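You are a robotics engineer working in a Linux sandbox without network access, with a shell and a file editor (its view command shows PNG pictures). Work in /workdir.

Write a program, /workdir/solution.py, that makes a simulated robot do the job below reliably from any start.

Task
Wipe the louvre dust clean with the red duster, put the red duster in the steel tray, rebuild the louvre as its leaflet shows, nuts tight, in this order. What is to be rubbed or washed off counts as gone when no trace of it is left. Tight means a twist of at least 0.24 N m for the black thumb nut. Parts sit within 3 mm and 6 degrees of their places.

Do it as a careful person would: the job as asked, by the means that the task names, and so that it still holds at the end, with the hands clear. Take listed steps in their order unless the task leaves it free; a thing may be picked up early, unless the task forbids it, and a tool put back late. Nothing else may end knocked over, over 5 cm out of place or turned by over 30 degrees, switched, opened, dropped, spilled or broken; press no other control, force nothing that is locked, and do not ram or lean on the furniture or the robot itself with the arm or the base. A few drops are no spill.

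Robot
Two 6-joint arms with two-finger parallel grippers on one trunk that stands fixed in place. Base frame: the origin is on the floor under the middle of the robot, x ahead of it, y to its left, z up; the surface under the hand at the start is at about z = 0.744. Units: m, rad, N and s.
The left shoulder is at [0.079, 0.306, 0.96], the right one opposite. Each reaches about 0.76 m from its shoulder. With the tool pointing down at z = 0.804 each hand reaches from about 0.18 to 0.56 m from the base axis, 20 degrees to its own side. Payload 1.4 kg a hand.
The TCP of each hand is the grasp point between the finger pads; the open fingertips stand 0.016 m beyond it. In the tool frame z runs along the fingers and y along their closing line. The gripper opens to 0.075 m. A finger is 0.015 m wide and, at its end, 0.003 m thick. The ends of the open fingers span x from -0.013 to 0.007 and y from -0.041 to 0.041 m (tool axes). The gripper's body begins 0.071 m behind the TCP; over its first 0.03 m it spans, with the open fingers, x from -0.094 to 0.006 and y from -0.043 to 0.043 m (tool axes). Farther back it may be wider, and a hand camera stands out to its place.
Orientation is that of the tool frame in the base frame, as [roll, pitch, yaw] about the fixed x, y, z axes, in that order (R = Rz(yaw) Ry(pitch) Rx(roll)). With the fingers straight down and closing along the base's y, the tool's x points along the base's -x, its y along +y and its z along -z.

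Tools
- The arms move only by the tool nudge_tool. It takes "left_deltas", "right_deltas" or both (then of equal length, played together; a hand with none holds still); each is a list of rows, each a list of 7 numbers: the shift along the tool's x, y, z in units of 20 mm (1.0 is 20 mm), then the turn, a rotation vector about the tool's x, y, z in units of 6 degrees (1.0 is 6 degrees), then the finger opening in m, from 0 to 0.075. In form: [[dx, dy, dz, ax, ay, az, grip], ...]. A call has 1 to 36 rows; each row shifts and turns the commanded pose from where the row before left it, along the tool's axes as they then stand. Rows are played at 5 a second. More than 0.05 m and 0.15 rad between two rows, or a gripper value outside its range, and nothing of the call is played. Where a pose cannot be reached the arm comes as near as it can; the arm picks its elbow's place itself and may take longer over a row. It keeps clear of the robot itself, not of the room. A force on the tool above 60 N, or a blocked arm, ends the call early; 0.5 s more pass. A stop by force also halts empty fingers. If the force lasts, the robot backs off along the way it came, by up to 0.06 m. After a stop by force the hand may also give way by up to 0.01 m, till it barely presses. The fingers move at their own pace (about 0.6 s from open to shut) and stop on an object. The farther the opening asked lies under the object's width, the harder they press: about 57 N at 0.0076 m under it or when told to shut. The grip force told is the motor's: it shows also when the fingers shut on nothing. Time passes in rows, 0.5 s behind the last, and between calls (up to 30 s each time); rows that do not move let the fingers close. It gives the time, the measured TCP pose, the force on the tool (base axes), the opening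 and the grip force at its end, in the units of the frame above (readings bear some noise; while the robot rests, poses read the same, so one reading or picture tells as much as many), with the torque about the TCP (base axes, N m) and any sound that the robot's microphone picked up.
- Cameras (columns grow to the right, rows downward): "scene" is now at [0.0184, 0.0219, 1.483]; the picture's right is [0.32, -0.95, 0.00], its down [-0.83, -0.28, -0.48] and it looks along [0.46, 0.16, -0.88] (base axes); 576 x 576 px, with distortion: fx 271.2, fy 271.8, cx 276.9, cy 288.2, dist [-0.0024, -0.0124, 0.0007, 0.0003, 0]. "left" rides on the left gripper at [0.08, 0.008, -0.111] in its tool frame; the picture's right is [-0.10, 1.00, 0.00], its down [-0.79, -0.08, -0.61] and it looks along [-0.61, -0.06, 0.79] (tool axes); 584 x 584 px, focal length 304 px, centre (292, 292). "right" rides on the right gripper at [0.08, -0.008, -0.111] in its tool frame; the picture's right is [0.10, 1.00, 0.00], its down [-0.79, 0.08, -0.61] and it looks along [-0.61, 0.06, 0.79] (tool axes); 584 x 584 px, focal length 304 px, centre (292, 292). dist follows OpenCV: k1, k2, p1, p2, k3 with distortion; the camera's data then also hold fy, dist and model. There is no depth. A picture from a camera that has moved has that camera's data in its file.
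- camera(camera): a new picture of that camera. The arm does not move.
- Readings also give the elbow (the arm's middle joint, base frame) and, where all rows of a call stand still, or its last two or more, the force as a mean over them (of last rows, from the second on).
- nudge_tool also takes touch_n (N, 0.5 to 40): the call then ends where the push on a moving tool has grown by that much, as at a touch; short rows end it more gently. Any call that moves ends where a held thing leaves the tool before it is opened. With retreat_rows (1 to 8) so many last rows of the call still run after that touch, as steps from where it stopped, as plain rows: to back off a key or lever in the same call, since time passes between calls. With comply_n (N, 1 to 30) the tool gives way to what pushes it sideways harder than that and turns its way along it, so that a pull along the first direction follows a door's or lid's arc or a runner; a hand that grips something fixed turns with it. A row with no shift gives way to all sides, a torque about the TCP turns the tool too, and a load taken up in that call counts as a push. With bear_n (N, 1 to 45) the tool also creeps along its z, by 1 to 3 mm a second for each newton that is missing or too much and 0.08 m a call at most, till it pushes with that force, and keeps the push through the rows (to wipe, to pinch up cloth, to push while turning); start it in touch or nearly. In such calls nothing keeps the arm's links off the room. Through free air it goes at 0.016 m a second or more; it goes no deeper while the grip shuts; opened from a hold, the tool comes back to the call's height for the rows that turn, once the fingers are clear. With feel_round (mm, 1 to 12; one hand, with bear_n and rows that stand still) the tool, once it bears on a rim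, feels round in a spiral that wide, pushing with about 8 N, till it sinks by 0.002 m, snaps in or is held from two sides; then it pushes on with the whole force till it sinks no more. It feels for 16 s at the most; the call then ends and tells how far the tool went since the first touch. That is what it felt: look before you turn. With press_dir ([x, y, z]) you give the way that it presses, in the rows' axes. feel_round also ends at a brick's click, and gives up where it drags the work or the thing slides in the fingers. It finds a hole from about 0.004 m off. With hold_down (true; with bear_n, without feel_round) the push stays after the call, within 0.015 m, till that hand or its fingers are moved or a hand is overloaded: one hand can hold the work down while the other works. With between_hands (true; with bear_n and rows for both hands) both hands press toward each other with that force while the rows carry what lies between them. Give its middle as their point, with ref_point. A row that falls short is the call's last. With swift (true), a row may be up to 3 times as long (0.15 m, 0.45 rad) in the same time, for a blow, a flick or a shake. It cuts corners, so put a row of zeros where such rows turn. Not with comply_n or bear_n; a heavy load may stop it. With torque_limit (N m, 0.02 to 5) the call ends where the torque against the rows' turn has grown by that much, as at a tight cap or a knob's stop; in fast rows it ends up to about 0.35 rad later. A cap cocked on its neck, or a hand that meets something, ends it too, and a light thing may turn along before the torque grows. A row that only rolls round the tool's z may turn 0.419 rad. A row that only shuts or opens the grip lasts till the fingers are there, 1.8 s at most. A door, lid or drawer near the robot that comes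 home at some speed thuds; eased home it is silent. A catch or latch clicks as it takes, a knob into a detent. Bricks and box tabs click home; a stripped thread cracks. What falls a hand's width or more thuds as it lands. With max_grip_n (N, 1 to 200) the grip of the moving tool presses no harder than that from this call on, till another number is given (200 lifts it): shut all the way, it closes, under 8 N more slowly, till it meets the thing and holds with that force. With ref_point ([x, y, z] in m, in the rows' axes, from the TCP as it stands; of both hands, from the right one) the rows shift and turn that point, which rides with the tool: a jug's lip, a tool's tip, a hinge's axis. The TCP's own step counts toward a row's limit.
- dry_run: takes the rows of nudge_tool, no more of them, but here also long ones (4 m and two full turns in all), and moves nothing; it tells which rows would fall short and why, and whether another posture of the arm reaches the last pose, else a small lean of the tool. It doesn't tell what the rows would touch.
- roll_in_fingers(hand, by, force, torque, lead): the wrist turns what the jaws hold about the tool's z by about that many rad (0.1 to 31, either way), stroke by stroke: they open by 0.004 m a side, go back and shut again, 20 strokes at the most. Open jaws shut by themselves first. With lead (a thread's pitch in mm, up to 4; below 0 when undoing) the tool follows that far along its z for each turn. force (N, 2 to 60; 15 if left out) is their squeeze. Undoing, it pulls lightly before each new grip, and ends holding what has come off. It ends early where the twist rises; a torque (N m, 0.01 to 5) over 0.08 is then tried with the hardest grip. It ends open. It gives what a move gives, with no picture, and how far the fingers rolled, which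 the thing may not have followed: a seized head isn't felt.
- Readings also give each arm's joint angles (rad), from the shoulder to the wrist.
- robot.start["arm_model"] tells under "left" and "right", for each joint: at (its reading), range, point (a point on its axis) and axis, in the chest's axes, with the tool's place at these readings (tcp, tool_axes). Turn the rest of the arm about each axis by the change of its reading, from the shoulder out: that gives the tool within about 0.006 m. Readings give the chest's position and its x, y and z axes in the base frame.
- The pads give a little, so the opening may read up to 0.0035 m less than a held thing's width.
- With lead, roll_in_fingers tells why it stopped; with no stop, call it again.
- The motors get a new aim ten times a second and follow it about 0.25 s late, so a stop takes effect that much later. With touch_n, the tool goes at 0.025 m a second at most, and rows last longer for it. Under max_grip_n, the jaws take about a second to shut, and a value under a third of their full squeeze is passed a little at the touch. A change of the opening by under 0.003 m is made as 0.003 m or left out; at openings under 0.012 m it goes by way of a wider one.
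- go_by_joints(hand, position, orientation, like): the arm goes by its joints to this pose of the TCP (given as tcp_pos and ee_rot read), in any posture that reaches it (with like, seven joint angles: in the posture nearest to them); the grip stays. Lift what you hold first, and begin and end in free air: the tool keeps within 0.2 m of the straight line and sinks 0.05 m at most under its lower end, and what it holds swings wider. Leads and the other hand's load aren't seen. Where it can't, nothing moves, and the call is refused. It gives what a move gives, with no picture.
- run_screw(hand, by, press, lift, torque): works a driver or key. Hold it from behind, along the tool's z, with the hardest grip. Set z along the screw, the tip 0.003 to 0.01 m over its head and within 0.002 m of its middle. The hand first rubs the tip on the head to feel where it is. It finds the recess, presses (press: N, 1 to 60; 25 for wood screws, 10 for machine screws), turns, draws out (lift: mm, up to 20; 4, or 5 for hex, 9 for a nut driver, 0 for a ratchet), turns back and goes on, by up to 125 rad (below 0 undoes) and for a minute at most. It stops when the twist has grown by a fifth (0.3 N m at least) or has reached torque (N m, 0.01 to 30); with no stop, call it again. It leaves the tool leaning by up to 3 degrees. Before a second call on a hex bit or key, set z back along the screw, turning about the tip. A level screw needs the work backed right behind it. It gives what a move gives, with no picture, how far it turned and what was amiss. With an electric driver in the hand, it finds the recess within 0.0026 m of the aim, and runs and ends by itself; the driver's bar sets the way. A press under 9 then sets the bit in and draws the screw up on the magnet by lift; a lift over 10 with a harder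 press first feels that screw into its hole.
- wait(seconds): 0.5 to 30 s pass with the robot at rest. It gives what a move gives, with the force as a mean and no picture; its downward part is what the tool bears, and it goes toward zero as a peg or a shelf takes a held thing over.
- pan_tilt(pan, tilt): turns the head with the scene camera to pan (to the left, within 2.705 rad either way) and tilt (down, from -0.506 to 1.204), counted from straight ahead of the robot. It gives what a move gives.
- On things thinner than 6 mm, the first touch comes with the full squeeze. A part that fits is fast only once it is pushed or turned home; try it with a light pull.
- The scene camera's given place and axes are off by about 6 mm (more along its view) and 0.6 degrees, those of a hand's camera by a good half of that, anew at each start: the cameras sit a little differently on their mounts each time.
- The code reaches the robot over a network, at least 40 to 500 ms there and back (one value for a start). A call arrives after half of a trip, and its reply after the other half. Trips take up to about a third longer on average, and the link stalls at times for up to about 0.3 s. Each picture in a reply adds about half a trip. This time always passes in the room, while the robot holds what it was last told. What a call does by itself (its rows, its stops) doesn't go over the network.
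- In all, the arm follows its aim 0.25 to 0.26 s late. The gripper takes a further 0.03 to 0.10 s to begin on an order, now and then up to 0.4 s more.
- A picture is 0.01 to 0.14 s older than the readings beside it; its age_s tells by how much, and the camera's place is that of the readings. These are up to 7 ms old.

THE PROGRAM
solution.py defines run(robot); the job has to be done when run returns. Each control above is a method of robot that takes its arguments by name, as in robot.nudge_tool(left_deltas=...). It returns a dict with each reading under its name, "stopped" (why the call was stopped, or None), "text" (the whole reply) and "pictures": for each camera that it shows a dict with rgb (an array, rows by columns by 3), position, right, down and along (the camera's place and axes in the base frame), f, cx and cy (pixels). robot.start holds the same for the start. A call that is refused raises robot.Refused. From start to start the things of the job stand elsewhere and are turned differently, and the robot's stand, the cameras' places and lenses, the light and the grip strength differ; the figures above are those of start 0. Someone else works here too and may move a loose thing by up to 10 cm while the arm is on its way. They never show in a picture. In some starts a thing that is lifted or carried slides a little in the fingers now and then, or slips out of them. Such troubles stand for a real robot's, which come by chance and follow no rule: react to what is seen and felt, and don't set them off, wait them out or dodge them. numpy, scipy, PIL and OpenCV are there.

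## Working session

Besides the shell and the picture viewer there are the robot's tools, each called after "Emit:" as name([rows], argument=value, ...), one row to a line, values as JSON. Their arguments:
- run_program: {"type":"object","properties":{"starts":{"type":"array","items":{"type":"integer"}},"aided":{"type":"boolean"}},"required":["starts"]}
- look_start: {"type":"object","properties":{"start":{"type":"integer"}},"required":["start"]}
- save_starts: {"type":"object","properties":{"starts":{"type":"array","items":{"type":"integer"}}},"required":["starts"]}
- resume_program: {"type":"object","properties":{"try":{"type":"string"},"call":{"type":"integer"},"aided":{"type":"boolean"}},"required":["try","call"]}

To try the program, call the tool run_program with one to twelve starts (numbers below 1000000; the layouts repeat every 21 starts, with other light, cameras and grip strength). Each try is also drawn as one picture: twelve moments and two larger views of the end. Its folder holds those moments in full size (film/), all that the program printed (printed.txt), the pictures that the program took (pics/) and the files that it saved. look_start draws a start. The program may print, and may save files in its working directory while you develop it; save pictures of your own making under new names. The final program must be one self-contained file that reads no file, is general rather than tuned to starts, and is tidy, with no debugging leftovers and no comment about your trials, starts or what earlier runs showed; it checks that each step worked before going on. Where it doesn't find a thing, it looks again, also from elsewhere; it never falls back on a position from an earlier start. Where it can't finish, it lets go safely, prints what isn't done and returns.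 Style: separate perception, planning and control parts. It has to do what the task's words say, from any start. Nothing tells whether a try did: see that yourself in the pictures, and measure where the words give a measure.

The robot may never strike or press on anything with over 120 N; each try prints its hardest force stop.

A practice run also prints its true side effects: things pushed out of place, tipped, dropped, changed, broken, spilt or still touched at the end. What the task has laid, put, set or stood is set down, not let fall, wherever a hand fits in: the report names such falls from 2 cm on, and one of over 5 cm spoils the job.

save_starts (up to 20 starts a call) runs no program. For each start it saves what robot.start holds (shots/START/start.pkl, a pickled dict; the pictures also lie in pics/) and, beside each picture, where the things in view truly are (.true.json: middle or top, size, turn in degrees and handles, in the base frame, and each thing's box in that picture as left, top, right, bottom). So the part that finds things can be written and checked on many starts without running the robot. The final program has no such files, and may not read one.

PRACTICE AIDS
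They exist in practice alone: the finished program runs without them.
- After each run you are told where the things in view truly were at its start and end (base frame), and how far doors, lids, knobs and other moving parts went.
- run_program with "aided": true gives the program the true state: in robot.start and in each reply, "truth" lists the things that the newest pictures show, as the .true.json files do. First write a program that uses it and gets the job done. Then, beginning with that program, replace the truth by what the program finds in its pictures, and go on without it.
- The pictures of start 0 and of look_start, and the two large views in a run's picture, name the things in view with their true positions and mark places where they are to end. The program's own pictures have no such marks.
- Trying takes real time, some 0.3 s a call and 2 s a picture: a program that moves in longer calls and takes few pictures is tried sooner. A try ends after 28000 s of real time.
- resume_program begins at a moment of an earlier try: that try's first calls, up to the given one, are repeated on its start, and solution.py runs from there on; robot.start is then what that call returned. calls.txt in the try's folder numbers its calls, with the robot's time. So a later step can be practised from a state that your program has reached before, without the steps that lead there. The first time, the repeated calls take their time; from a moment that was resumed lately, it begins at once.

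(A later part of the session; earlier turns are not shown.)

View /workdir/v/a.png

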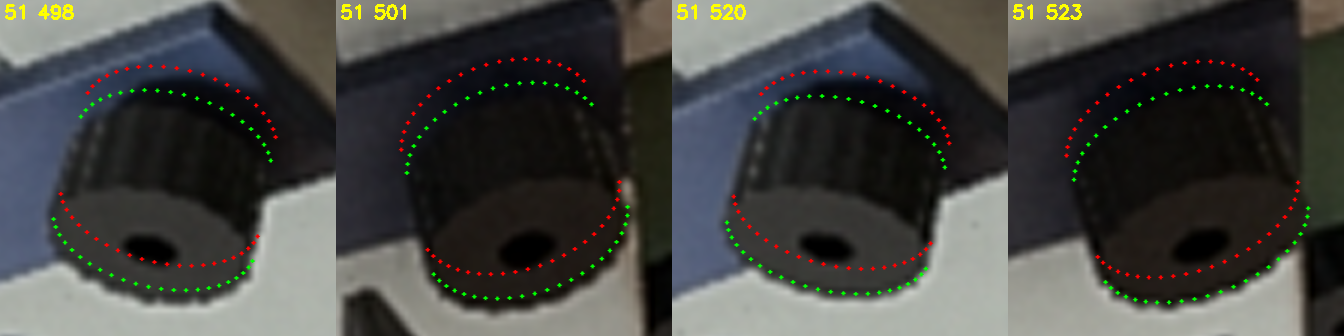

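```bash
cd /workdir && cat > /tmp/e4.py <<'E'
import sys;sys.path.insert(0,'/workdir/dev')
from ed import *
sub('85',('def __init__(self, part, tones, misfits, clear, entry, rest=0,','def __init__(self, part, tones, misfits, clear, entry, proud, rest=0,'),
('self.slack = np.array([9, *slack]) * MM','self.proud, self.slack = proud * MM, np.array([9, *slack]) * MM'),
('max(0.0045, self.clear / 4)','self.proud'),
('entry=22,','entry=22, proud=6.5,'),('entry=8,','entry=8, proud=4.5,'),('entry=18.5,','entry=18.5, proud=5,'),
('["dark"], [], clear=14, entry=14,','["dark"], [(0, 4)], clear=14, entry=14, proud=2.3,'))
E
python /tmp/e4.py; cd dev; cat > t62.py <<'E'
from dv import *
import re,os,multiprocessing as mp
def one(run):
    if not glob.glob(f'/workdir/runs/{run}/pics/*.png'):
        os.system(f'rm -rf /workdir/runs/{run}/pics; ln -s /workdir/keep/{run}/pics /workdir/runs/{run}/pics')
    d=data(run);out=[];driven=False;k=None
    for l in open(f'/workdir/runs/{run}/log.txt'):
        m=re.match(r'\[(\d+)\] (.*)',l)
        if not m: continue
        if 'CHECKPOINT' in l: k=re.search(r'nut (\d)',l);driven=False
        if 'driven' in l: driven=True
        if 'in True nut' in l or 'driven' in l: first=True
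        if k and m[2].startswith('  seen') and first:
            first=False;rs=[r for r in d['pics'] if r['n']<=int(m[1])][-2:];g=raised(Job.NUT_GOALS[int(k[1])-1],0 if driven else .0055);seat=SEATS[NUT]
            scr=[PARTS[n].box(T) for n,T,f in rs[0]['things'] if f and norm(place_of(T)-place_of(g))>.02];ps=[getpic(run,r) for r in rs]
            def z(g):
                s=seated_place(ps,NUT,g,seat.misfits,seat.tones,scr)
                return 'None' if s is None else f"{(s[2,3]-g[2,3])*1000:.1f}{'' if seat.holds(g,s) else '!'}"
            out.append(z(g)+(' |' if driven else f'({z(raised(g,-.0035))})'))
    return run[-3:]+' '+' '.join(out)
if __name__=='__main__':
    with mp.Pool(2) as p:
        for l in p.imap(one,sorted(f.split('/')[-1] for f in glob.glob('/workdir/keep/'+sys.argv[1]))): print(l)
E
python t62.py '0[34][139]_*'
```

```text
100 0.9(4.4!) 0.6 | 0.5(4.0!) 0.3 | 0.5(4.0!) 0.5 | 0.8(4.2!) 0.5 |
101 0.7(4.2!) 0.4 | 0.9(4.4!) 0.5 | 0.8(3.9!) 0.5 | 0.8(4.2!) 0.3 |
t34 0.9(4.3!) 0.3 | 0.8(4.3!) 0.5 | 0.7(4.1!) 0.1 | -0.2(3.1!) 0.5 |
t46 -0.3(3.1!) 3.5! | 0.8(4.2!) 0.6 | 1.0(4.4!) 0.5 | 0.6(4.1!) 0.4 |
t47 0.3(3.8!) 0.1 | 0.6(4.0!) 0.3 | 0.1(3.5!) -0.6 | 0.5(4.0!) 0.1 |
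t49 0.8(4.2!) 0.3 | 0.2(3.6!) 0.2 | 0.9(4.3!) None | None | None | None | None | None | 1.0(4.4!) 0.9 |
t54 1.5(5.0!) 0.3 | 0.7(4.0!) 0.1 | 1.1(4.6!) 0.6 | 1.8(5.7!) -0.4 |
t55 0.6(4.1!) 0.1 | 1.0(4.5!) 0.7 | 0.6(4.0!) 0.2 | -0.0(3.1!) 0.9 |
t58 0.5(3.9!) 0.2 | 0.3(3.8!) -0.3 | -0.1(3.4!) -0.0 | 0.4(3.8!) 0.1 |
t59 0.5(3.9!) 0.1 | 1.0(4.4!) 0.6 | 0.6(4.1!) 0.4 | 0.5(3.9!) 0.4 |
t76 1.0(4.5!) 0.2 | 1.0(4.5!) 0.7 | 0.6(4.1!) -0.0 | 0.0(3.4!) 0.6 |
t97 0.9(4.4!) 0.1 | 0.7(4.1!) 0.4 | 0.5(4.0!) -0.0 | -5.4(-1.3) 0.4 |
115 0.7(4.0!) 0.5 | 0.7(4.1!) 0.1 | 0.6(4.1!) 0.5 |
116 0.8(4.3!) 0.5 | 0.9(4.4!) 0.5 | 0.5(3.9!) 0.3 | 1.3(4.7!) 0.1 |
117 1.2(4.7!) 0.2 | 0.3!(3.6!) 0.5 | 0.8(4.3!) 0.5 | 2.4!(5.8!) 0.4 |
118 0.9(4.4!) 0.3 | 1.0(4.4!) 0.6 | 0.7(4.2!) 0.4 | -4.5(-1.3) -4.2 |
119 0.8(4.2!) 0.5 | 1.0(4.4!) 0.7 | 0.7(4.1!) 0.6 | 1.0(4.5!) 0.6 |
120 0.6(4.0!) 0.2 | -0.1(3.4!) 0.5 | 0.8(4.2!) -0.1 | 0.9(4.3!) 0.2 |
123 0.4(3.9!) 0.2 | 2.0!(1.5!) 0.6 | 0.9(4.2!) 0.3 | -0.3(3.1!) 1.0 |
124 0.3(3.8!) -0.1 | 0.8(4.2!) -0.2 | -0.2(3.3!) -0.2 | 0.2(3.6!) -0.1 |
127 0.7(4.1!) 0.4 | 0.9(4.4!) 0.4 | 0.3(3.7!) 0.4 | 0.6(4.0!) 0.4 |
129 0.6(4.0!) 0.3 | 0.5(3.9!) 0.3 | -0.0(3.3!) 0.1 | 0.5(4.0!) 0.4 |
131 0.4(3.9!) 0.3 | 0.8(4.3!) 0.3 | 0.1(3.6!) -0.2 | 1.0(4.4!) -0.0 |
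133 0.5(4.0!) 0.2 | -0.1(3.2!) 0.5 | 0.7(4.0!) 0.3 | -0.6(2.7!) 0.3 |
112 0.6(4.0!) 0.1 | 0.2(3.6!) 0.5 | 1.1(4.4!) -0.0 | -0.7(2.7!) 1.3 |
115 0.7(4.1!) 0.5 | 0.6(4.1!) 0.0 | 0.7(4.2!) 0.3 | 0.8(4.2!) 0.3 |
117 1.0(4.4!) 0.2 | 1.0(4.5!) 0.5 | 0.8(4.2!) 0.4 | 0.6(-0.1) -3.2 |
118 0.9(4.4!) 0.2 | 1.0(4.4!) 0.7 | 0.7(4.2!) 0.2 | 0.1(-1.4) 0.5 |
131 0.5(4.0!) 0.2 | 0.9(4.3!) 0.4 | 0.3(3.7!) -0.2 | 0.7(4.1!) 0.2 |
134 0.4(3.8!) 0.2 | 0.5(3.9!) 0.1 | -0.0(3.3!) 0.4 | 0.3(3.7!) 0.8 |
135 0.5(3.9!) 0.2 | 0.4(3.8!) 0.1 | 0.8(4.2!) -0.2 | 0.5(3.9!) 1.6 |
136 0.4(3.8!) 0.1 | 0.2(3.6!) -0.3 | 0.2(3.6!) 0.0 | 0.2(3.6!) 0.3 |
137 0.2(3.6!) -0.2 | 0.4(3.8!) -0.2 | -0.1(3.4!) -0.6 | 0.4(3.8!) -0.2 |
138 0.6(4.1!) -0.1 | 0.7(3.8!) 0.9! | 0.5(4.0!) 0.1 | -3.4(-1.0) -2.6!(0.8!)
139 1.0(4.5!) 0.3 | 0.9(4.3!) 0.5 | 0.5(3.9!) 0.0 | 0.4(4.1!) 0.2 |
140 0.6(4.0!) 0.3 | 0.5(4.0!) 0.4 | 0.5(4.0!) 0.5 | 0.9(4.3!) 0.4 |
138 0.9(4.3!) -0.0 | 0.7(4.1!) 0.4 | 0.5(4.0!) -0.0 | 0.8(4.3!) 0.1 |
141 0.8(4.3!) 0.5 | 0.6(4.0!) 0.3 | 0.8(4.2!) 0.4 | 0.9(4.3!) 0.4 |
142 0.7(4.1!) 0.5 | 0.6(3.9!) 0.7 | 0.3(3.7!) 0.2 | 0.8(4.2!) 0.3 |
143 0.6(4.1!) 0.1 | 1.0(4.4!) 0.6 | 0.5(4.0!) -0.2 | 0.7(4.1!) 0.4 |
144 0.8(4.3!) 0.3 | 0.8(4.2!) 0.4 | 0.9(4.2!) 0.2 | -1.9(1.3) 1.2 |
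145 0.9(4.3!) 0.6 | 1.0(4.7!) 0.4 | 0.6(4.1!) 0.4 | 0.9(4.3!) 1.8 |
147 0.6(4.1!) 0.3 | 1.2(4.6!) 0.4 | 0.0(3.5!) 0.4 | 0.9(4.4!) 0.2 |
148 0.4(3.9!) 0.3 | 0.6(4.1!) 0.1 | -0.1(3.4!) 0.2 | 1.4(4.7!) 0.2 |
149 0.8(4.2!) 0.5 | 0.8(4.3!) 0.6 | 0.2(3.5!) 0.3 | 1.1(4.6!) 1.2 |
150 0.3(3.8!) 0.4 | 0.2(3.6!) -0.0 | -0.1(3.3!) -0.4 | 0.6(4.0!) 0.1 |
151 0.3(3.7!) 3.4! | 0.6(4.1!) 0.5 | 0.7(4.1!) 0.2 | 0.6(4.0!) 0.3 |
153 0.4(3.8!) 0.2 | 0.7(4.2!) 0.5 | 0.3(3.8!) -0.0 | 0.9(4.3!) 0.3 |
```

```bash
cd /workdir && cat > /tmp/e5.py <<'E'
import sys;sys.path.insert(0,'/workdir/dev')
from ed import *
import glob
f=[g for g in glob.glob('/workdir/src/*') if 'def seated_place' in open(g).read()][0].split('/')[-1][:2]
sub(f,('''        if min(near[2], far[2]) > 0.015:
            continue
        _, yaw, pitch = (far - near) / part.size[0]
''','''        _, yaw, pitch = (far - near) / part.size[0]
        if min(near[2], far[2]) > 0.015 or (part is NUT and pitch):
            continue
'''))
sub('85',('proud=2.3, rest=5.5','proud=2.6, rest=6'))
E
python /tmp/e5.py; ./lg 043_start148 404 497 | grep -vE 'stock|fingers' | cut -c1-230;  ./lg 043_start150 470 560 | grep -vE 'stock|fingers' | cut -c1-230
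```

```text
404  seen [-0.4 -0.6]
404 sits True ['true' ([88.4 -0.2 2.0] 0)]
404 == fitting trim strip 2 t 616.7 real 1175
407 grasp left 2.95 [44.8 463.3 -6.6] yaw 16.9 tilt 25.0 roll 0.0 -> [-87.5 77.1 14] yaw -90.0 tilt 25.0 roll 0.0 |[-2.9 -2.2 -4.3] 0.3 |[-0.4 1.1 1.9] 0.4
414  SLID strip [-2 -1 -4] tilt 2 h 54
417 held True fit 121/148/220 [0 0 -0.1 0.1 -0.1 -0.2] ['true' ([-88.9 0.7 29.0] 1)] mine [-89.9 -2.5 32.3 -90.3]
431  poise [-0.2 -0.3 0.8 -0.3] |[1.5 1.3 7.3] 7.3
432 comb 4.0 |[0.2 -1.6 1.4] 0.5
435 in True rip [1 0.1 9.5]
437  SLID strip [0 1 7] tilt 3 h 10
438  SLID strip [0 0 6] tilt 4 h 3
440 swung True fit 96/112/220 [0 -4.1 1.6 1.7 -0.1 1.2]
448  seen [3.4 9.4]
454 HUNT trim strip [-87.5 0 6 90] (array([-83.1 -0.4 16.8 -88.6]) array([0.06 -0.04 1])) ['true' ([-82.8 0.5 13.0] 4)]
454  seen [3.8 10.1]
454 sits False ['true' ([-82.8 0.5 13.0] 4)]
454 TROUBLE the trim strip is not seen down in its seat
460  seen [3.4 9.6]
466 HUNT trim strip [-87.5 0 6 90] (array([-82.9 -0.3 16.9 -88.6]) array([0.06 -0.04 1])) ['true' ([-82.8 0.5 13.0] 4)]
466  seen [3.6 10.1]
466 sits False ['true' ([-82.8 0.5 13.0] 4)]
469 grasp left 1.97 [-81.4 -71.4 30.1] yaw 91.2 tilt -3.4 roll 2.2 -> [-87.5 72.5 15] yaw -90.0 tilt -0.0 roll 0.0 |[-0.1 -0.2 -0.8] 0.7
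479 held True fit 56/70/208 [0 0 0 0 0.1 -0.1] ['true' ([-89.1 -0.3 32.0] 3)] mine [-89.8 -0.8 33.7 -89.9]
483  poise [0.1 -0.2 0.4 -0.1] |[-0.5 0 -0.9] 0.1
484 in True rip [-0.1 -0.5 7.7]
487  SLID strip [-1 1 6] tilt 1 h 0
489 swung True fit 54/68/208 [0 -0.3 -0.2 1 1 1.9]
497  seen [0 1.6]
497 sits True ['true' ([-86 0.1 2.0] 0)]
497 == fitting and tightening nut 1 t 809.5 real 1399

470  seen [0 0.2]
470 sits True ['true' ([89 0.1 2.0] 0)]
470 == fitting trim strip 2 t 741.7 real 1101
473 grasp left 2.38 [-33.8 448.8 -5] yaw -7.3 tilt 20.0 roll 0.0 -> [-87.5 76.2 14.1] yaw -90.0 tilt 20.0 roll 0.0 |[-0.5 -0.2 -1.2] 0.6
479  SLID strip [-4 -2 2] tilt 1 h 56
482 held True fit 80/94/220 [0 -0.1 0 -0.3 0 -0.1] ['true' ([-88.3 2.7 27.0] 1)] mine [-89.1 -1.2 30.7 -89.9]
495  poise [-0.1 0.3 0.5 -0] |[-0.9 -1.1 -0.9] 0.9
496 in True rip [1.1 -0.7 7.8]
497  SLID strip [0 1 3] tilt 3 h 15
498  SLID strip [0 0 5] tilt 4 h 9
499  SLID strip [0 0 4] tilt 4 h 5
501 swung True fit 74/90/220 [0.1 -2.4 1.1 1.9 0.8 -0.3]
509  seen [3.9 8.7]
515 HUNT trim strip [-87.5 0 6 90] (array([-82.3 -0.1 16.6 -88.9]) array([0.06 -0.06 1])) ['true' ([-83 1.6 13.0] 4)]
515  seen [3.5 10.6]
515 sits False ['true' ([-83 1.6 13.0] 4)]
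515 TROUBLE the trim strip is not seen down in its seat
521  seen [3.7 8.9]
527 HUNT trim strip [-87.5 0 6 90] (array([-82.3 -0.1 16.5 -88.9]) array([0.06 -0.05 1])) ['true' ([-83 1.6 13.0] 4)]
527  seen [3.6 10.4]
527 sits False ['true' ([-83 1.6 13.0] 4)]
531 grasp right 0.94 [-80.8 -75.5 29.5] yaw 91.1 tilt 16.3 roll 2.6 -> [-87.5 -76.2 14.1] yaw 90.0 tilt 20.0 roll 0.0 |[-0.2 -2.5 -5.7] -0.4 |[-0.1 -0.6 -0.4] 0.1
541 held True fit 98/106/220 [0 0 0 0.1 0 -0.2] ['true' ([-85.5 -1.9 32.0] 3)] mine [-86.1 -2.2 31.3 89.6]
546  poise [0.1 -0.4 -0.7 1.1] |[-0.3 0.3 -0.6] 0.3
547 in True rip [0.3 0.2 8]
550  SLID strip [0 0 4] tilt 2 h 5
552 swung True fit 47/80/220 [0 -1.2 -1.2 0 1.7 3.6]
553  SLID strip [0 1 -8] tilt 0 h 6
560  seen [0.2 -0.2]
560 sits True ['true' ([-86.2 2.1 2.0] 0)]
560 == fitting and tightening nut 1 t 916.8 real 1298
```

```bash
cd /workdir && python dev/build.py log.py job.py && python -c "import ast;ast.parse(open('solution.py').read())" && echo ok
```

```text
ok
```

Emit:
run_program(starts=[152,154,155,156,157,158,159,160,161,172,181,193], aided=true)

```text
start 152: the program ran to its end; ended at 1675 s after 762 calls; force stops 0; side effects: none; picture: runs/047_start152/film.png
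truly, at the start (base frame, m): red duster middle [0.548, 0.13, 0.76], its own corners [[0.467, 0.152, 0.758], [0.519, 0.087, 0.748], [0.565, 0.037, 0.758], [0.633, 0.162, 0.751]], 43% lying open; louvre dust middle [0.443, 0.412, 0.784], turned -76.0 degrees; steel tray top [0.415, -0.033, 0.751], turned -86.0 degrees; washed vane middle [0.236, 0.689, 0.768], turned -77.0 degrees; washed vane middle [0.242, 0.663, 0.768], turned -77.0 degrees; washed vane middle [0.248, 0.638, 0.768], turned -77.0 degrees; washed vane middle [0.253, 0.613, 0.768], turned -77.0 degrees; washed vane middle [0.259, 0.587, 0.768], turned -77.0 degrees; washed vane middle [0.363, 0.174, 0.768], turned -68.0 degrees; washed vane middle [0.372, 0.15, 0.768], turned -68.0 degrees; washed vane middle [0.382, 0.126, 0.768], turned -68.0 degrees; washed vane middle [0.392, 0.102, 0.768], turned -68.0 degrees; tie bar middle [0.581, 0.385, 0.755], turned -78.0 degrees; trim strip middle [0.246, 0.857, 0.762], turned 0.0 degrees; trim strip middle [0.246, 0.797, 0.762], turned 0.0 degrees; black thumb nut middle [0.406, 0.701, 0.753], turned -48.0 degrees
truly, at the end (base frame, m): red duster middle [0.416, -0.031, 0.767], its own corners [[0.425, 0.019, 0.783], [0.359, -0.015, 0.752], [0.446, -0.098, 0.756], [0.495, -0.006, 0.757]], 33% lying open; washed vane middle [0.288, 0.489, 0.77], turned -76.0 degrees; washed vane middle [0.295, 0.461, 0.77], turned -76.0 degrees; washed vane middle [0.301, 0.435, 0.77], turned -76.0 degrees; washed vane middle [0.308, 0.407, 0.77], turned -76.0 degrees; washed vane middle [0.315, 0.38, 0.77], turned -76.0 degrees; washed vane middle [0.322, 0.353, 0.77], turned -76.0 degrees; washed vane middle [0.328, 0.326, 0.77], turned -76.0 degrees; washed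 vane middle [0.335, 0.299, 0.77], turned -76.0 degrees; washed vane middle [0.342, 0.272, 0.77], turned -76.0 degrees; tie bar middle [0.313, 0.38, 0.784], turned 104.0 degrees; trim strip middle [0.23, 0.36, 0.786], turned -76.0 degrees; trim strip middle [0.399, 0.401, 0.786], turned 104.0 degrees; black thumb nut middle [0.264, 0.215, 0.795], turned -167.0 degrees; black thumb nut middle [0.363, 0.545, 0.795], turned 2.0 degrees; black thumb nut middle [0.434, 0.257, 0.795], turned 9.0 degrees

start 154: the program ran to its end; ended at 1905 s after 863 calls; force stops 0; side effects: none; picture: runs/047_start154/film.png
truly, at the start (base frame, m): red duster middle [0.56, -0.194, 0.756], its own corners [[0.51, -0.157, 0.739], [0.542, -0.217, 0.738], [0.604, -0.255, 0.738], [0.603, -0.162, 0.745]], 30% lying open; louvre dust middle [0.465, 0.074, 0.774], turned -77.0 degrees; steel tray top [0.492, -0.428, 0.741], turned -88.0 degrees; washed vane middle [0.221, 0.337, 0.758], turned -74.0 degrees; washed vane middle [0.228, 0.312, 0.758], turned -74.0 degrees; washed vane middle [0.235, 0.287, 0.758], turned -74.0 degrees; washed vane middle [0.242, 0.262, 0.758], turned -74.0 degrees; washed vane middle [0.25, 0.237, 0.758], turned -74.0 degrees; washed vane middle [0.377, -0.178, 0.758], turned -64.0 degrees; washed vane middle [0.388, -0.202, 0.758], turned -64.0 degrees; washed vane middle [0.399, -0.225, 0.758], turned -64.0 degrees; washed vane middle [0.411, -0.248, 0.758], turned -64.0 degrees; tie bar middle [0.577, 0.134, 0.745], turned 96.0 degrees; trim strip middle [0.286, 0.515, 0.752], turned 11.0 degrees; trim strip middle [0.298, 0.456, 0.752], turned 11.0 degrees; black thumb nut middle [0.405, 0.39, 0.744], turned 20.0 degrees
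truly, at the end (base frame, m): red duster middle [0.497, -0.432, 0.757], its own corners [[0.451, -0.379, 0.743], [0.451, -0.411, 0.744], [0.511, -0.487, 0.742], [0.545, -0.39, 0.747]], 26% lying open; steel tray top [0.492, -0.428, 0.741], turned -88.0 degrees; washed vane middle [0.309, 0.152, 0.76], turned -77.0 degrees; washed vane middle [0.316, 0.125, 0.76], turned -77.0 degrees; washed vane middle [0.324, 0.098, 0.76], turned -77.0 degrees; washed vane middle [0.329, 0.07, 0.76], turned -77.0 degrees; washed vane middle [0.336, 0.043, 0.76], turned -77.0 degrees; washed vane middle [0.342, 0.016, 0.76], turned -77.0 degrees; washed vane middle [0.349, -0.011, 0.76], turned -76.0 degrees; washed vane middle [0.356, -0.038, 0.76], turned -76.0 degrees; washed vane middle [0.362, -0.066, 0.76], turned -76.0 degrees; tie bar middle [0.336, 0.043, 0.774], turned 103.0 degrees; trim strip middle [0.422, 0.063, 0.776], turned -77.0 degrees; trim strip middle [0.251, 0.022, 0.776], turned -77.0 degrees; black thumb nut middle [0.387, 0.207, 0.786], turned -10.0 degrees; black thumb nut middle [0.455, -0.081, 0.786], turned -91.0 degrees

start 155: the program ran to its end; ended at 1659 s after 793 calls; force stops 0; side effects: none; picture: runs/047_start155/film.png
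truly, at the start (base frame, m): red duster middle [0.556, -0.166, 0.751], its own corners [[0.514, -0.14, 0.735], [0.482, -0.171, 0.734], [0.519, -0.19, 0.736], [0.608, -0.193, 0.738]], 33% lying open; louvre dust middle [0.54, 0.153, 0.77], turned -103.0 degrees; steel tray top [0.268, -0.258, 0.738], turned -85.0 degrees; washed vane middle [0.473, 0.499, 0.755], turned -105.0 degrees; washed vane middle [0.466, 0.474, 0.755], turned -105.0 degrees; washed vane middle [0.459, 0.449, 0.755], turned -105.0 degrees; washed vane middle [0.452, 0.424, 0.755], turned -105.0 degrees; washed vane middle [0.445, 0.399, 0.755], turned -105.0 degrees; washed vane middle [0.327, -0.034, 0.755], turned -99.0 degrees; washed vane middle [0.323, -0.06, 0.755], turned -99.0 degrees; washed vane middle [0.319, -0.085, 0.755], turned -99.0 degrees; washed vane middle [0.315, -0.111, 0.755], turned -99.0 degrees; tie bar middle [0.634, 0.099, 0.742], turned 62.0 degrees; trim strip middle [0.586, 0.602, 0.749], turned -9.0 degrees; trim strip middle [0.577, 0.543, 0.749], turned -9.0 degrees; black thumb nut middle [0.375, 0.163, 0.74], turned -3.0 degrees
truly, at the end (base frame, m): red duster middle [0.291, -0.256, 0.752], its own corners [[0.283, -0.19, 0.739], [0.212, -0.219, 0.739], [0.324, -0.262, 0.742], [0.348, -0.268, 0.739]], 26% lying open; steel tray top [0.268, -0.258, 0.738], turned -85.0 degrees; washed vane middle [0.437, 0.292, 0.757], turned -103.0 degrees; washed vane middle [0.43, 0.265, 0.757], turned -103.0 degrees; washed vane middle [0.424, 0.238, 0.757], turned -103.0 degrees; washed vane middle [0.417, 0.21, 0.757], turned -103.0 degrees; washed vane middle [0.411, 0.183, 0.757], turned -103.0 degrees; washed vane middle [0.404, 0.156, 0.757], turned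 -103.0 degrees; washed vane middle [0.398, 0.129, 0.757], turned -103.0 degrees; washed vane middle [0.392, 0.102, 0.757], turned -103.0 degrees; washed vane middle [0.385, 0.074, 0.757], turned -103.0 degrees; tie bar middle [0.41, 0.184, 0.771], turned 77.0 degrees; trim strip middle [0.324, 0.203, 0.773], turned -103.0 degrees; trim strip middle [0.495, 0.165, 0.773], turned -103.0 degrees; black thumb nut middle [0.529, 0.308, 0.782], turned -5.0 degrees; black thumb nut middle [0.291, 0.059, 0.782], turned -100.0 degrees

start 156: the program ran to its end; ended at 1638 s after 789 calls; force stops 0; side effects: none; picture: runs/047_start156/film.png
truly, at the start (base frame, m): red duster middle [0.606, 0.012, 0.757], its own corners [[0.584, 0.103, 0.739], [0.574, -0.017, 0.739], [0.664, -0.044, 0.74], [0.635, 0.027, 0.739]], 31% lying open; louvre dust middle [0.462, 0.335, 0.775], turned -84.0 degrees; steel tray top [0.361, -0.128, 0.742], turned -76.0 degrees; washed vane middle [0.257, 0.634, 0.759], turned -94.0 degrees; washed vane middle [0.255, 0.608, 0.759], turned -94.0 degrees; washed vane middle [0.253, 0.582, 0.759], turned -94.0 degrees; washed vane middle [0.251, 0.556, 0.759], turned -94.0 degrees; washed vane middle [0.249, 0.53, 0.759], turned -94.0 degrees; washed vane middle [0.317, 0.079, 0.759], turned -86.0 degrees; washed vane middle [0.319, 0.053, 0.759], turned -86.0 degrees; washed vane middle [0.321, 0.027, 0.759], turned -86.0 degrees; washed vane middle [0.323, 0.001, 0.759], turned -86.0 degrees; tie bar middle [0.563, 0.328, 0.746], turned -102.0 degrees; trim strip middle [0.361, 0.817, 0.753], turned -3.0 degrees; trim strip middle [0.358, 0.757, 0.753], turned -3.0 degrees; black thumb nut middle [0.359, 0.221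, 0.745], turned 28.0 degrees
truly, at the end (base frame, m): red duster middle [0.362, -0.121, 0.761], its own corners [[0.408, -0.091, 0.743], [0.308, -0.089, 0.743], [0.369, -0.094, 0.743], [0.383, -0.111, 0.743]], 26% lying open; steel tray top [0.361, -0.128, 0.742], turned -76.0 degrees; washed vane middle [0.317, 0.432, 0.761], turned -84.0 degrees; washed vane middle [0.322, 0.404, 0.761], turned -84.0 degrees; washed vane middle [0.325, 0.377, 0.761], turned -84.0 degrees; washed vane middle [0.328, 0.349, 0.761], turned -84.0 degrees; washed vane middle [0.33, 0.321, 0.761], turned -84.0 degrees; washed vane middle [0.333, 0.293, 0.761], turned -84.0 degrees; washed vane middle [0.336, 0.265, 0.761], turned -84.0 degrees; washed vane middle [0.339, 0.238, 0.761], turned -84.0 degrees; washed vane middle [0.342, 0.21, 0.761], turned -84.0 degrees; tie bar middle [0.329, 0.322, 0.775], turned 96.0 degrees; trim strip middle [0.243, 0.311, 0.777], turned 96.0 degrees; trim strip middle [0.417, 0.331, 0.777], turned 96.0 degrees; black thumb nut middle [0.401, 0.477, 0.787], turned 12.0 degrees; black thumb nut middle [0.432, 0.183, 0.787], turned -170.0 degrees

start 157: the program ran to its end; ended at 2190 s after 955 calls; force stops 0; side effects: none; picture: runs/047_start157/film.png
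truly, at the start (base frame, m): red duster middle [0.515, -0.155, 0.756], its own corners [[0.454, -0.097, 0.754], [0.47, -0.179, 0.744], [0.487, -0.244, 0.754], [0.605, -0.165, 0.747]], 43% lying open; louvre dust middle [0.554, 0.144, 0.779], turned -104.0 degrees; steel tray top [0.344, -0.277, 0.747], turned -90.0 degrees; washed vane middle [0.455, 0.492, 0.764], turned -99.0 degrees; washed vane middle [0.452, 0.467, 0.764], turned -99.0 degrees; washed vane middle [0.448, 0.441, 0.764], turned -99.0 degrees; washed vane middle [0.444, 0.415, 0.764], turned -99.0 degrees; washed vane middle [0.44, 0.39, 0.764], turned -99.0 degrees; washed vane middle [0.364, -0.058, 0.764], turned -102.0 degrees; washed vane middle [0.359, -0.083, 0.764], turned -102.0 degrees; washed vane middle [0.353, -0.109, 0.764], turned -102.0 degrees; washed vane middle [0.348, -0.134, 0.764], turned -102.0 degrees; tie bar middle [0.657, 0.202, 0.751], turned -103.0 degrees; trim strip middle [0.59, 0.633, 0.758], turned -11.0 degrees; trim strip middle [0.579, 0.574, 0.758], turned -11.0 degrees; black thumb nut middle [0.443, 0.192, 0.749], turned 83.0 degrees
truly, at the end (base frame, m): red duster middle [0.362, -0.27, 0.761], its own corners [[0.283, -0.224, 0.748], [0.338, -0.211, 0.747], [0.339, -0.293, 0.748], [0.425, -0.326, 0.751]], 26% lying open; steel tray top [0.344, -0.277, 0.747], turned -90.0 degrees; washed vane middle [0.452, 0.284, 0.766], turned -104.0 degrees; washed vane middle [0.445, 0.258, 0.766], turned -104.0 degrees; washed vane middle [0.437, 0.231, 0.766], turned -104.0 degrees; washed vane middle [0.432, 0.203, 0.766], turned -104.0 degrees; washed vane middle [0.425, 0.176, 0.766], turned -104.0 degrees; washed vane middle [0.419, 0.149, 0.766],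 turned -104.0 degrees; washed vane middle [0.412, 0.122, 0.766], turned -104.0 degrees; washed vane middle [0.405, 0.094, 0.766], turned -104.0 degrees; washed vane middle [0.399, 0.067, 0.766], turned -104.0 degrees; tie bar middle [0.424, 0.175, 0.78], turned 76.0 degrees; trim strip middle [0.34, 0.198, 0.782], turned -104.0 degrees; trim strip middle [0.51, 0.154, 0.782], turned -104.0 degrees; black thumb nut middle [0.304, 0.054, 0.791], turned -5.0 degrees; black thumb nut middle [0.474, 0.011, 0.791], turned -144.0 degrees

start 158: the program ran to its end; ended at 1405 s after 722 calls; force stops 0; side effects: none; picture: runs/047_start158/film.png
truly, at the start (base frame, m): red duster middle [0.577, -0.028, 0.764], its own corners [[0.589, 0.031, 0.754], [0.53, 0.031, 0.746], [0.564, -0.08, 0.747], [0.64, 0.017, 0.749]], 27% lying open; louvre dust middle [0.521, 0.237, 0.782], turned -95.0 degrees; steel tray top [0.318, -0.22, 0.749], turned -91.0 degrees; washed vane middle [0.406, 0.577, 0.766], turned -93.0 degrees; washed vane middle [0.405, 0.551, 0.766], turned -93.0 degrees; washed vane middle [0.404, 0.525, 0.766], turned -93.0 degrees; washed vane middle [0.402, 0.499, 0.766], turned -93.0 degrees; washed vane middle [0.401, 0.473, 0.766], turned -93.0 degrees; washed vane middle [0.322, 0.018, 0.766], turned -93.0 degrees; washed vane middle [0.321, -0.008, 0.766], turned -93.0 degrees; washed vane middle [0.32, -0.034, 0.766], turned -93.0 degrees; washed vane middle [0.318, -0.059, 0.766], turned -93.0 degrees; tie bar middle [0.656, 0.35, 0.753], turned 81.0 degrees; trim strip middle [0.474, 0.682, 0.76], turned -5.0 degrees; trim strip middle [0.469, 0.622, 0.76], turned -5.0 degrees; black thumb nut middle [0.379, 0.261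, 0.752], turned 121.0 degrees
truly, at the end (base frame, m): red duster middle [0.31, -0.213, 0.766], its own corners [[0.35, -0.186, 0.759], [0.324, -0.185, 0.757], [0.309, -0.19, 0.75], [0.336, -0.226, 0.755]], 21% lying open; steel tray top [0.318, -0.22, 0.749], turned -91.0 degrees; washed vane middle [0.398, 0.36, 0.768], turned -95.0 degrees; washed vane middle [0.396, 0.332, 0.768], turned -95.0 degrees; washed vane middle [0.393, 0.304, 0.768], turned -95.0 degrees; washed vane middle [0.391, 0.276, 0.768], turned -95.0 degrees; washed vane middle [0.389, 0.248, 0.768], turned -95.0 degrees; washed vane middle [0.387, 0.22, 0.768], turned -95.0 degrees; washed vane middle [0.384, 0.192, 0.768], turned -95.0 degrees; washed vane middle [0.382, 0.165, 0.768], turned -95.0 degrees; washed vane middle [0.38, 0.137, 0.768], turned -95.0 degrees; tie bar middle [0.387, 0.249, 0.782], turned -95.0 degrees; trim strip middle [0.475, 0.24, 0.784], turned -94.0 degrees; trim strip middle [0.301, 0.254, 0.784], turned -95.0 degrees; black thumb nut middle [0.487, 0.388, 0.794], turned 117.0 degrees; black thumb nut middle [0.463, 0.093, 0.794], turned 34.0 degrees

start 159: the program ran to its end; ended at 1993 s after 978 calls; force stops 0; side effects: none; picture: runs/047_start159/film.png
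truly, at the start (base frame, m): red duster middle [0.709, -0.143, 0.751], its own corners [[0.623, -0.098, 0.769], [0.692, -0.176, 0.74], [0.661, -0.212, 0.736], [0.731, -0.139, 0.736]], 27% lying open; louvre dust middle [0.599, 0.078, 0.772], turned -79.0 degrees; steel tray top [0.547, -0.408, 0.739], turned -88.0 degrees; washed vane middle [0.419, 0.366, 0.756], turned -91.0 degrees; washed vane middle [0.419, 0.34, 0.756], turned -91.0 degrees; washed vane middle [0.419, 0.314, 0.756], turned -91.0 degrees; washed vane middle [0.418, 0.288, 0.756], turned -91.0 degrees; washed vane middle [0.418, 0.262, 0.756], turned -91.0 degrees; washed vane middle [0.474, -0.19, 0.756], turned -73.0 degrees; washed vane middle [0.482, -0.215, 0.756], turned -73.0 degrees; washed vane middle [0.489, -0.24, 0.756], turned -73.0 degrees; washed vane middle [0.496, -0.265, 0.756], turned -73.0 degrees; tie bar middle [0.681, 0.174, 0.743], turned 116.0 degrees; trim strip middle [0.434, 0.521, 0.75], turned 9.0 degrees; trim strip middle [0.444, 0.462, 0.75], turned 9.0 degrees; black thumb nut middle [0.472, 0.02, 0.741], turned 100.0 degrees
truly, at the end (base frame, m): red duster middle [0.553, -0.418, 0.751], its own corners [[0.508, -0.377, 0.74], [0.532, -0.424, 0.756], [0.478, -0.399, 0.751], [0.572, -0.445, 0.74]], 24% lying open; steel tray top [0.547, -0.408, 0.739], turned -88.0 degrees; washed vane middle [0.447, 0.162, 0.758], turned -79.0 degrees; washed vane middle [0.453, 0.134, 0.758], turned -79.0 degrees; washed vane middle [0.458, 0.107, 0.758], turned -79.0 degrees; washed vane middle [0.464, 0.079, 0.758], turned -79.0 degrees; washed vane middle [0.468, 0.052, 0.758], turned -79.0 degrees; washed vane middle [0.473, 0.025, 0.758], turned -79.0 degrees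; washed vane middle [0.478, -0.003, 0.758], turned -79.0 degrees; washed vane middle [0.484, -0.03, 0.758], turned -79.0 degrees; washed vane middle [0.491, -0.057, 0.758], turned -79.0 degrees; tie bar middle [0.468, 0.053, 0.772], turned 101.0 degrees; trim strip middle [0.383, 0.034, 0.774], turned -79.0 degrees; trim strip middle [0.555, 0.068, 0.774], turned -79.0 degrees; black thumb nut middle [0.353, 0.18, 0.783], turned 112.0 degrees; black thumb nut middle [0.583, -0.076, 0.783], turned -78.0 degrees

start 160: the program ran to its end; ended at 2093 s after 1014 calls; force stops 0; side effects: none; picture: runs/047_start160/film.png
truly, at the start (base frame, m): red duster middle [0.49, -0.432, 0.762], its own corners [[0.479, -0.394, 0.741], [0.42, -0.403, 0.746], [0.492, -0.489, 0.746], [0.521, -0.402, 0.748]], 22% lying open; louvre dust middle [0.479, -0.126, 0.777], turned -99.0 degrees; steel tray top [0.308, -0.564, 0.745], turned -80.0 degrees; washed vane middle [0.343, 0.228, 0.761], turned -96.0 degrees; washed vane middle [0.34, 0.202, 0.761], turned -96.0 degrees; washed vane middle [0.337, 0.176, 0.761], turned -96.0 degrees; washed vane middle [0.334, 0.151, 0.761], turned -96.0 degrees; washed vane middle [0.331, 0.125, 0.761], turned -96.0 degrees; washed vane middle [0.26, -0.325, 0.761], turned -101.0 degrees; washed vane middle [0.255, -0.35, 0.761], turned -101.0 degrees; washed vane middle [0.251, -0.376, 0.761], turned -101.0 degrees; washed vane middle [0.246, -0.401, 0.761], turned -101.0 degrees; tie bar middle [0.561, -0.162, 0.749], turned -99.0 degrees; trim strip middle [0.456, 0.33, 0.756], turned -5.0 degrees; trim strip middle [0.451, 0.27, 0.756], turned -5.0 degrees; black thumb nut middle [0.537, 0.423, 0.747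], turned -156.0 degrees
truly, at the end (base frame, m): red duster middle [0.319, -0.568, 0.764], its own corners [[0.309, -0.523, 0.745], [0.281, -0.501, 0.746], [0.324, -0.628, 0.752], [0.342, -0.554, 0.751]], 20% lying open; steel tray top [0.308, -0.564, 0.745], turned -80.0 degrees; washed vane middle [0.365, 0.004, 0.764], turned -99.0 degrees; washed vane middle [0.361, -0.023, 0.763], turned -99.0 degrees; washed vane middle [0.357, -0.051, 0.763], turned -99.0 degrees; washed vane middle [0.353, -0.079, 0.763], turned -99.0 degrees; washed vane middle [0.348, -0.106, 0.764], turned -99.0 degrees; washed vane middle [0.344, -0.134, 0.764], turned -99.0 degrees; washed vane middle [0.339, -0.161, 0.764], turned -99.0 degrees; washed vane middle [0.335, -0.189, 0.764], turned -99.0 degrees; washed vane middle [0.332, -0.217, 0.764], turned -99.0 degrees; tie bar middle [0.348, -0.107, 0.778], turned -98.0 degrees; trim strip middle [0.261, -0.094, 0.78], turned -98.0 degrees; trim strip middle [0.434, -0.12, 0.78], turned -99.0 degrees; black thumb nut middle [0.457, 0.027, 0.789], turned 163.0 degrees; black thumb nut middle [0.284, 0.054, 0.789], turned -133.0 degrees

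start 161: the program ran to its end; ended at 1483 s after 772 calls; force stops 0; side effects: none; picture: runs/047_start161/film.png
truly, at the start (base frame, m): red duster middle [0.599, 0.096, 0.765], its own corners [[0.571, 0.127, 0.748], [0.526, 0.045, 0.747], [0.642, 0.025, 0.747], [0.65, 0.137, 0.748]], 32% lying open; louvre dust middle [0.508, 0.348, 0.783], turned -86.0 degrees; steel tray top [0.389, -0.114, 0.75], turned -72.0 degrees; washed vane middle [0.303, 0.661, 0.767], turned -83.0 degrees; washed vane middle [0.306, 0.635, 0.767], turned -83.0 degrees; washed vane middle [0.309, 0.609, 0.767], turned -83.0 degrees; washed vane middle [0.312, 0.584, 0.767], turned -83.0 degrees; washed vane middle [0.315, 0.558, 0.767], turned -83.0 degrees; washed vane middle [0.352, 0.096, 0.767], turned -87.0 degrees; washed vane middle [0.353, 0.07, 0.767], turned -87.0 degrees; washed vane middle [0.354, 0.044, 0.767], turned -87.0 degrees; washed vane middle [0.356, 0.018, 0.767], turned -87.0 degrees; tie bar middle [0.569, 0.301, 0.754], turned -89.0 degrees; trim strip middle [0.395, 0.781, 0.761], turned 4.0 degrees; trim strip middle [0.399, 0.721, 0.761], turned 4.0 degrees; black thumb nut middle [0.366, 0.421, 0.753], turned -70.0 degrees
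truly, at the end (base frame, m): red duster middle [0.397, -0.117, 0.767], its own corners [[0.371, -0.063, 0.751], [0.346, -0.13, 0.751], [0.426, -0.171, 0.755], [0.472, -0.134, 0.751]], 29% lying open; steel tray top [0.389, -0.114, 0.75], turned -72.0 degrees; washed vane middle [0.371, 0.423, 0.769], turned -86.0 degrees; washed vane middle [0.367, 0.451, 0.769], turned -86.0 degrees; washed vane middle [0.372, 0.395, 0.769], turned -86.0 degrees; washed vane middle [0.374, 0.367, 0.769], turned -86.0 degrees; washed vane middle [0.376, 0.339, 0.769], turned -86.0 degrees; washed vane middle [0.379, 0.311, 0.769], turned -86.0 degrees; washed vane middle [0.381, 0.283, 0.769], turned -86.0 degrees; washed vane middle [0.382, 0.255, 0.769], turned -86.0 degrees; washed vane middle [0.383, 0.227, 0.769], turned -86.0 degrees; tie bar middle [0.375, 0.338, 0.783], turned -86.0 degrees; trim strip middle [0.289, 0.334, 0.785], turned -86.0 degrees; trim strip middle [0.463, 0.346, 0.785], turned 94.0 degrees; black thumb nut middle [0.473, 0.197, 0.795], turned -143.0 degrees; black thumb nut middle [0.299, 0.185, 0.795], turned 19.0 degrees

start 172: the program ran to its end; ended at 1824 s after 935 calls; force stops 0; side effects: none; picture: runs/047_start172/film.png
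truly, at the start (base frame, m): red duster middle [0.557, -0.414, 0.752], its own corners [[0.574, -0.343, 0.751], [0.588, -0.407, 0.742], [0.666, -0.46, 0.744], [0.535, -0.357, 0.752]], 34% lying open; louvre dust middle [0.581, -0.15, 0.778], turned -101.0 degrees; steel tray top [0.362, -0.579, 0.745], turned -88.0 degrees; washed vane middle [0.489, 0.201, 0.762], turned -101.0 degrees; washed vane middle [0.484, 0.176, 0.762], turned -101.0 degrees; washed vane middle [0.479, 0.15, 0.762], turned -101.0 degrees; washed vane middle [0.474, 0.125, 0.762], turned -101.0 degrees; washed vane middle [0.469, 0.099, 0.762], turned -101.0 degrees; washed vane middle [0.361, -0.34, 0.762], turned -107.0 degrees; washed vane middle [0.354, -0.365, 0.762], turned -107.0 degrees; washed vane middle [0.346, -0.39, 0.762], turned -107.0 degrees; washed vane middle [0.339, -0.415, 0.762], turned -107.0 degrees; tie bar middle [0.644, -0.225, 0.749], turned -87.0 degrees; trim strip middle [0.61, 0.288, 0.756], turned -11.0 degrees; trim strip middle [0.598, 0.229, 0.756], turned -11.0 degrees; black thumb nut middle [0.379, 0.069, 0.748], turned 94.0 degrees
truly, at the end (base frame, m): red duster middle [0.371, -0.569, 0.76], its own corners [[0.418, -0.551, 0.746], [0.398, -0.554, 0.746], [0.432, -0.57, 0.747], [0.374, -0.515, 0.768]], 23% lying open; steel tray top [0.362, -0.579, 0.745], turned -88.0 degrees; washed vane middle [0.471, -0.014, 0.764], turned -101.0 degrees; washed vane middle [0.466, -0.041, 0.764], turned -101.0 degrees; washed vane middle [0.461, -0.069, 0.764], turned -101.0 degrees; washed vane middle [0.455, -0.096, 0.764], turned -101.0 degrees; washed vane middle [0.45, -0.124, 0.764], turned -101.0 degrees; washed vane middle [0.446, -0.152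, 0.764], turned -101.0 degrees; washed vane middle [0.441, -0.179, 0.764], turned -101.0 degrees; washed vane middle [0.436, -0.207, 0.764], turned -101.0 degrees; washed vane middle [0.43, -0.235, 0.764], turned -101.0 degrees; tie bar middle [0.45, -0.124, 0.778], turned -101.0 degrees; trim strip middle [0.536, -0.142, 0.78], turned -101.0 degrees; trim strip middle [0.366, -0.108, 0.78], turned -101.0 degrees; black thumb nut middle [0.565, 0.004, 0.79], turned 103.0 degrees; black thumb nut middle [0.336, -0.253, 0.79], turned 3.0 degrees

start 181: the program ran to its end; ended at 2221 s after 1124 calls; force stops 0; side effects: louvre nut3 is still touched; picture: runs/047_start181/film.png
truly, at the start (base frame, m): red duster middle [0.49, -0.432, 0.762], its own corners [[0.479, -0.394, 0.741], [0.42, -0.403, 0.746], [0.492, -0.489, 0.746], [0.521, -0.402, 0.748]], 22% lying open; louvre dust middle [0.479, -0.126, 0.777], turned -99.0 degrees; steel tray top [0.308, -0.564, 0.745], turned -80.0 degrees; washed vane middle [0.343, 0.228, 0.761], turned -96.0 degrees; washed vane middle [0.34, 0.202, 0.761], turned -96.0 degrees; washed vane middle [0.337, 0.176, 0.761], turned -96.0 degrees; washed vane middle [0.334, 0.151, 0.761], turned -96.0 degrees; washed vane middle [0.331, 0.125, 0.761], turned -96.0 degrees; washed vane middle [0.26, -0.325, 0.761], turned -101.0 degrees; washed vane middle [0.255, -0.35, 0.761], turned -101.0 degrees; washed vane middle [0.251, -0.376, 0.761], turned -101.0 degrees; washed vane middle [0.246, -0.401, 0.761], turned -101.0 degrees; tie bar middle [0.561, -0.162, 0.749], turned -99.0 degrees; trim strip middle [0.456, 0.33, 0.756], turned -5.0 degrees; trim strip middle [0.451, 0.27, 0.756], turned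 -5.0 degrees; black thumb nut middle [0.537, 0.423, 0.747], turned -156.0 degrees
truly, at the end (base frame, m): red duster middle [0.319, -0.566, 0.765], its own corners [[0.323, -0.544, 0.746], [0.298, -0.498, 0.745], [0.317, -0.619, 0.75], [0.35, -0.559, 0.747]], 20% lying open; steel tray top [0.308, -0.564, 0.745], turned -80.0 degrees; washed vane middle [0.365, 0.005, 0.764], turned -99.0 degrees; washed vane middle [0.361, -0.023, 0.763], turned -99.0 degrees; washed vane middle [0.357, -0.051, 0.763], turned -99.0 degrees; washed vane middle [0.353, -0.078, 0.763], turned -99.0 degrees; washed vane middle [0.349, -0.106, 0.763], turned -99.0 degrees; washed vane middle [0.343, -0.133, 0.763], turned -99.0 degrees; washed vane middle [0.341, -0.161, 0.763], turned -99.0 degrees; washed vane middle [0.336, -0.189, 0.763], turned -99.0 degrees; washed vane middle [0.331, -0.217, 0.763], turned -99.0 degrees; tie bar middle [0.348, -0.106, 0.778], turned -98.0 degrees; trim strip middle [0.435, -0.119, 0.78], turned -98.0 degrees; trim strip middle [0.262, -0.094, 0.78], turned -99.0 degrees; black thumb nut middle [0.457, 0.027, 0.789], turned 164.0 degrees; black thumb nut middle [0.284, 0.054, 0.789], turned 147.0 degrees

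start 193: the program ran to its end; ended at 1656 s after 797 calls; force stops 0; side effects: none; picture: runs/047_start193/film.png
truly, at the start (base frame, m): red duster middle [0.557, -0.413, 0.752], its own corners [[0.574, -0.342, 0.751], [0.588, -0.407, 0.742], [0.666, -0.46, 0.744], [0.535, -0.357, 0.752]], 34% lying open; louvre dust middle [0.581, -0.15, 0.778], turned -101.0 degrees; steel tray top [0.362, -0.579, 0.745], turned -88.0 degrees; washed vane middle [0.489, 0.202, 0.762], turned -101.0 degrees; washed vane middle [0.484, 0.176, 0.762], turned -101.0 degrees; washed vane middle [0.479, 0.151, 0.762], turned -101.0 degrees; washed vane middle [0.474, 0.125, 0.762], turned -101.0 degrees; washed vane middle [0.469, 0.1, 0.762], turned -101.0 degrees; washed vane middle [0.361, -0.34, 0.762], turned -107.0 degrees; washed vane middle [0.354, -0.365, 0.762], turned -107.0 degrees; washed vane middle [0.347, -0.39, 0.762], turned -107.0 degrees; washed vane middle [0.339, -0.415, 0.762], turned -107.0 degrees; tie bar middle [0.644, -0.225, 0.749], turned -87.0 degrees; trim strip middle [0.61, 0.288, 0.756], turned -11.0 degrees; trim strip middle [0.598, 0.23, 0.756], turned -11.0 degrees; black thumb nut middle [0.379, 0.069, 0.748], turned 94.0 degrees
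truly, at the end (base frame, m): red duster middle [0.374, -0.571, 0.758], its own corners [[0.425, -0.545, 0.746], [0.403, -0.553, 0.746], [0.443, -0.565, 0.747], [0.375, -0.512, 0.757]], 24% lying open; steel tray top [0.362, -0.579, 0.745], turned -88.0 degrees; washed vane middle [0.473, -0.015, 0.764], turned -101.0 degrees; washed vane middle [0.468, -0.042, 0.764], turned -101.0 degrees; washed vane middle [0.462, -0.069, 0.764], turned -101.0 degrees; washed vane middle [0.455, -0.097, 0.764], turned -101.0 degrees; washed vane middle [0.45, -0.124, 0.764], turned -101.0 degrees; washed vane middle [0.446, -0.152, 0.764], turned -101.0 degrees; washed vane middle [0.441, -0.179, 0.764], turned -101.0 degrees; washed vane middle [0.435, -0.207, 0.764], turned -101.0 degrees; washed vane middle [0.43, -0.235, 0.764], turned -101.0 degrees; tie bar middle [0.45, -0.125, 0.778], turned -101.0 degrees; trim strip middle [0.536, -0.141, 0.78], turned -101.0 degrees; trim strip middle [0.365, -0.108, 0.78], turned -101.0 degrees; black thumb nut middle [0.508, -0.286, 0.79], turned -26.0 degrees; black thumb nut middle [0.336, -0.253, 0.79], turned 54.0 degrees
```

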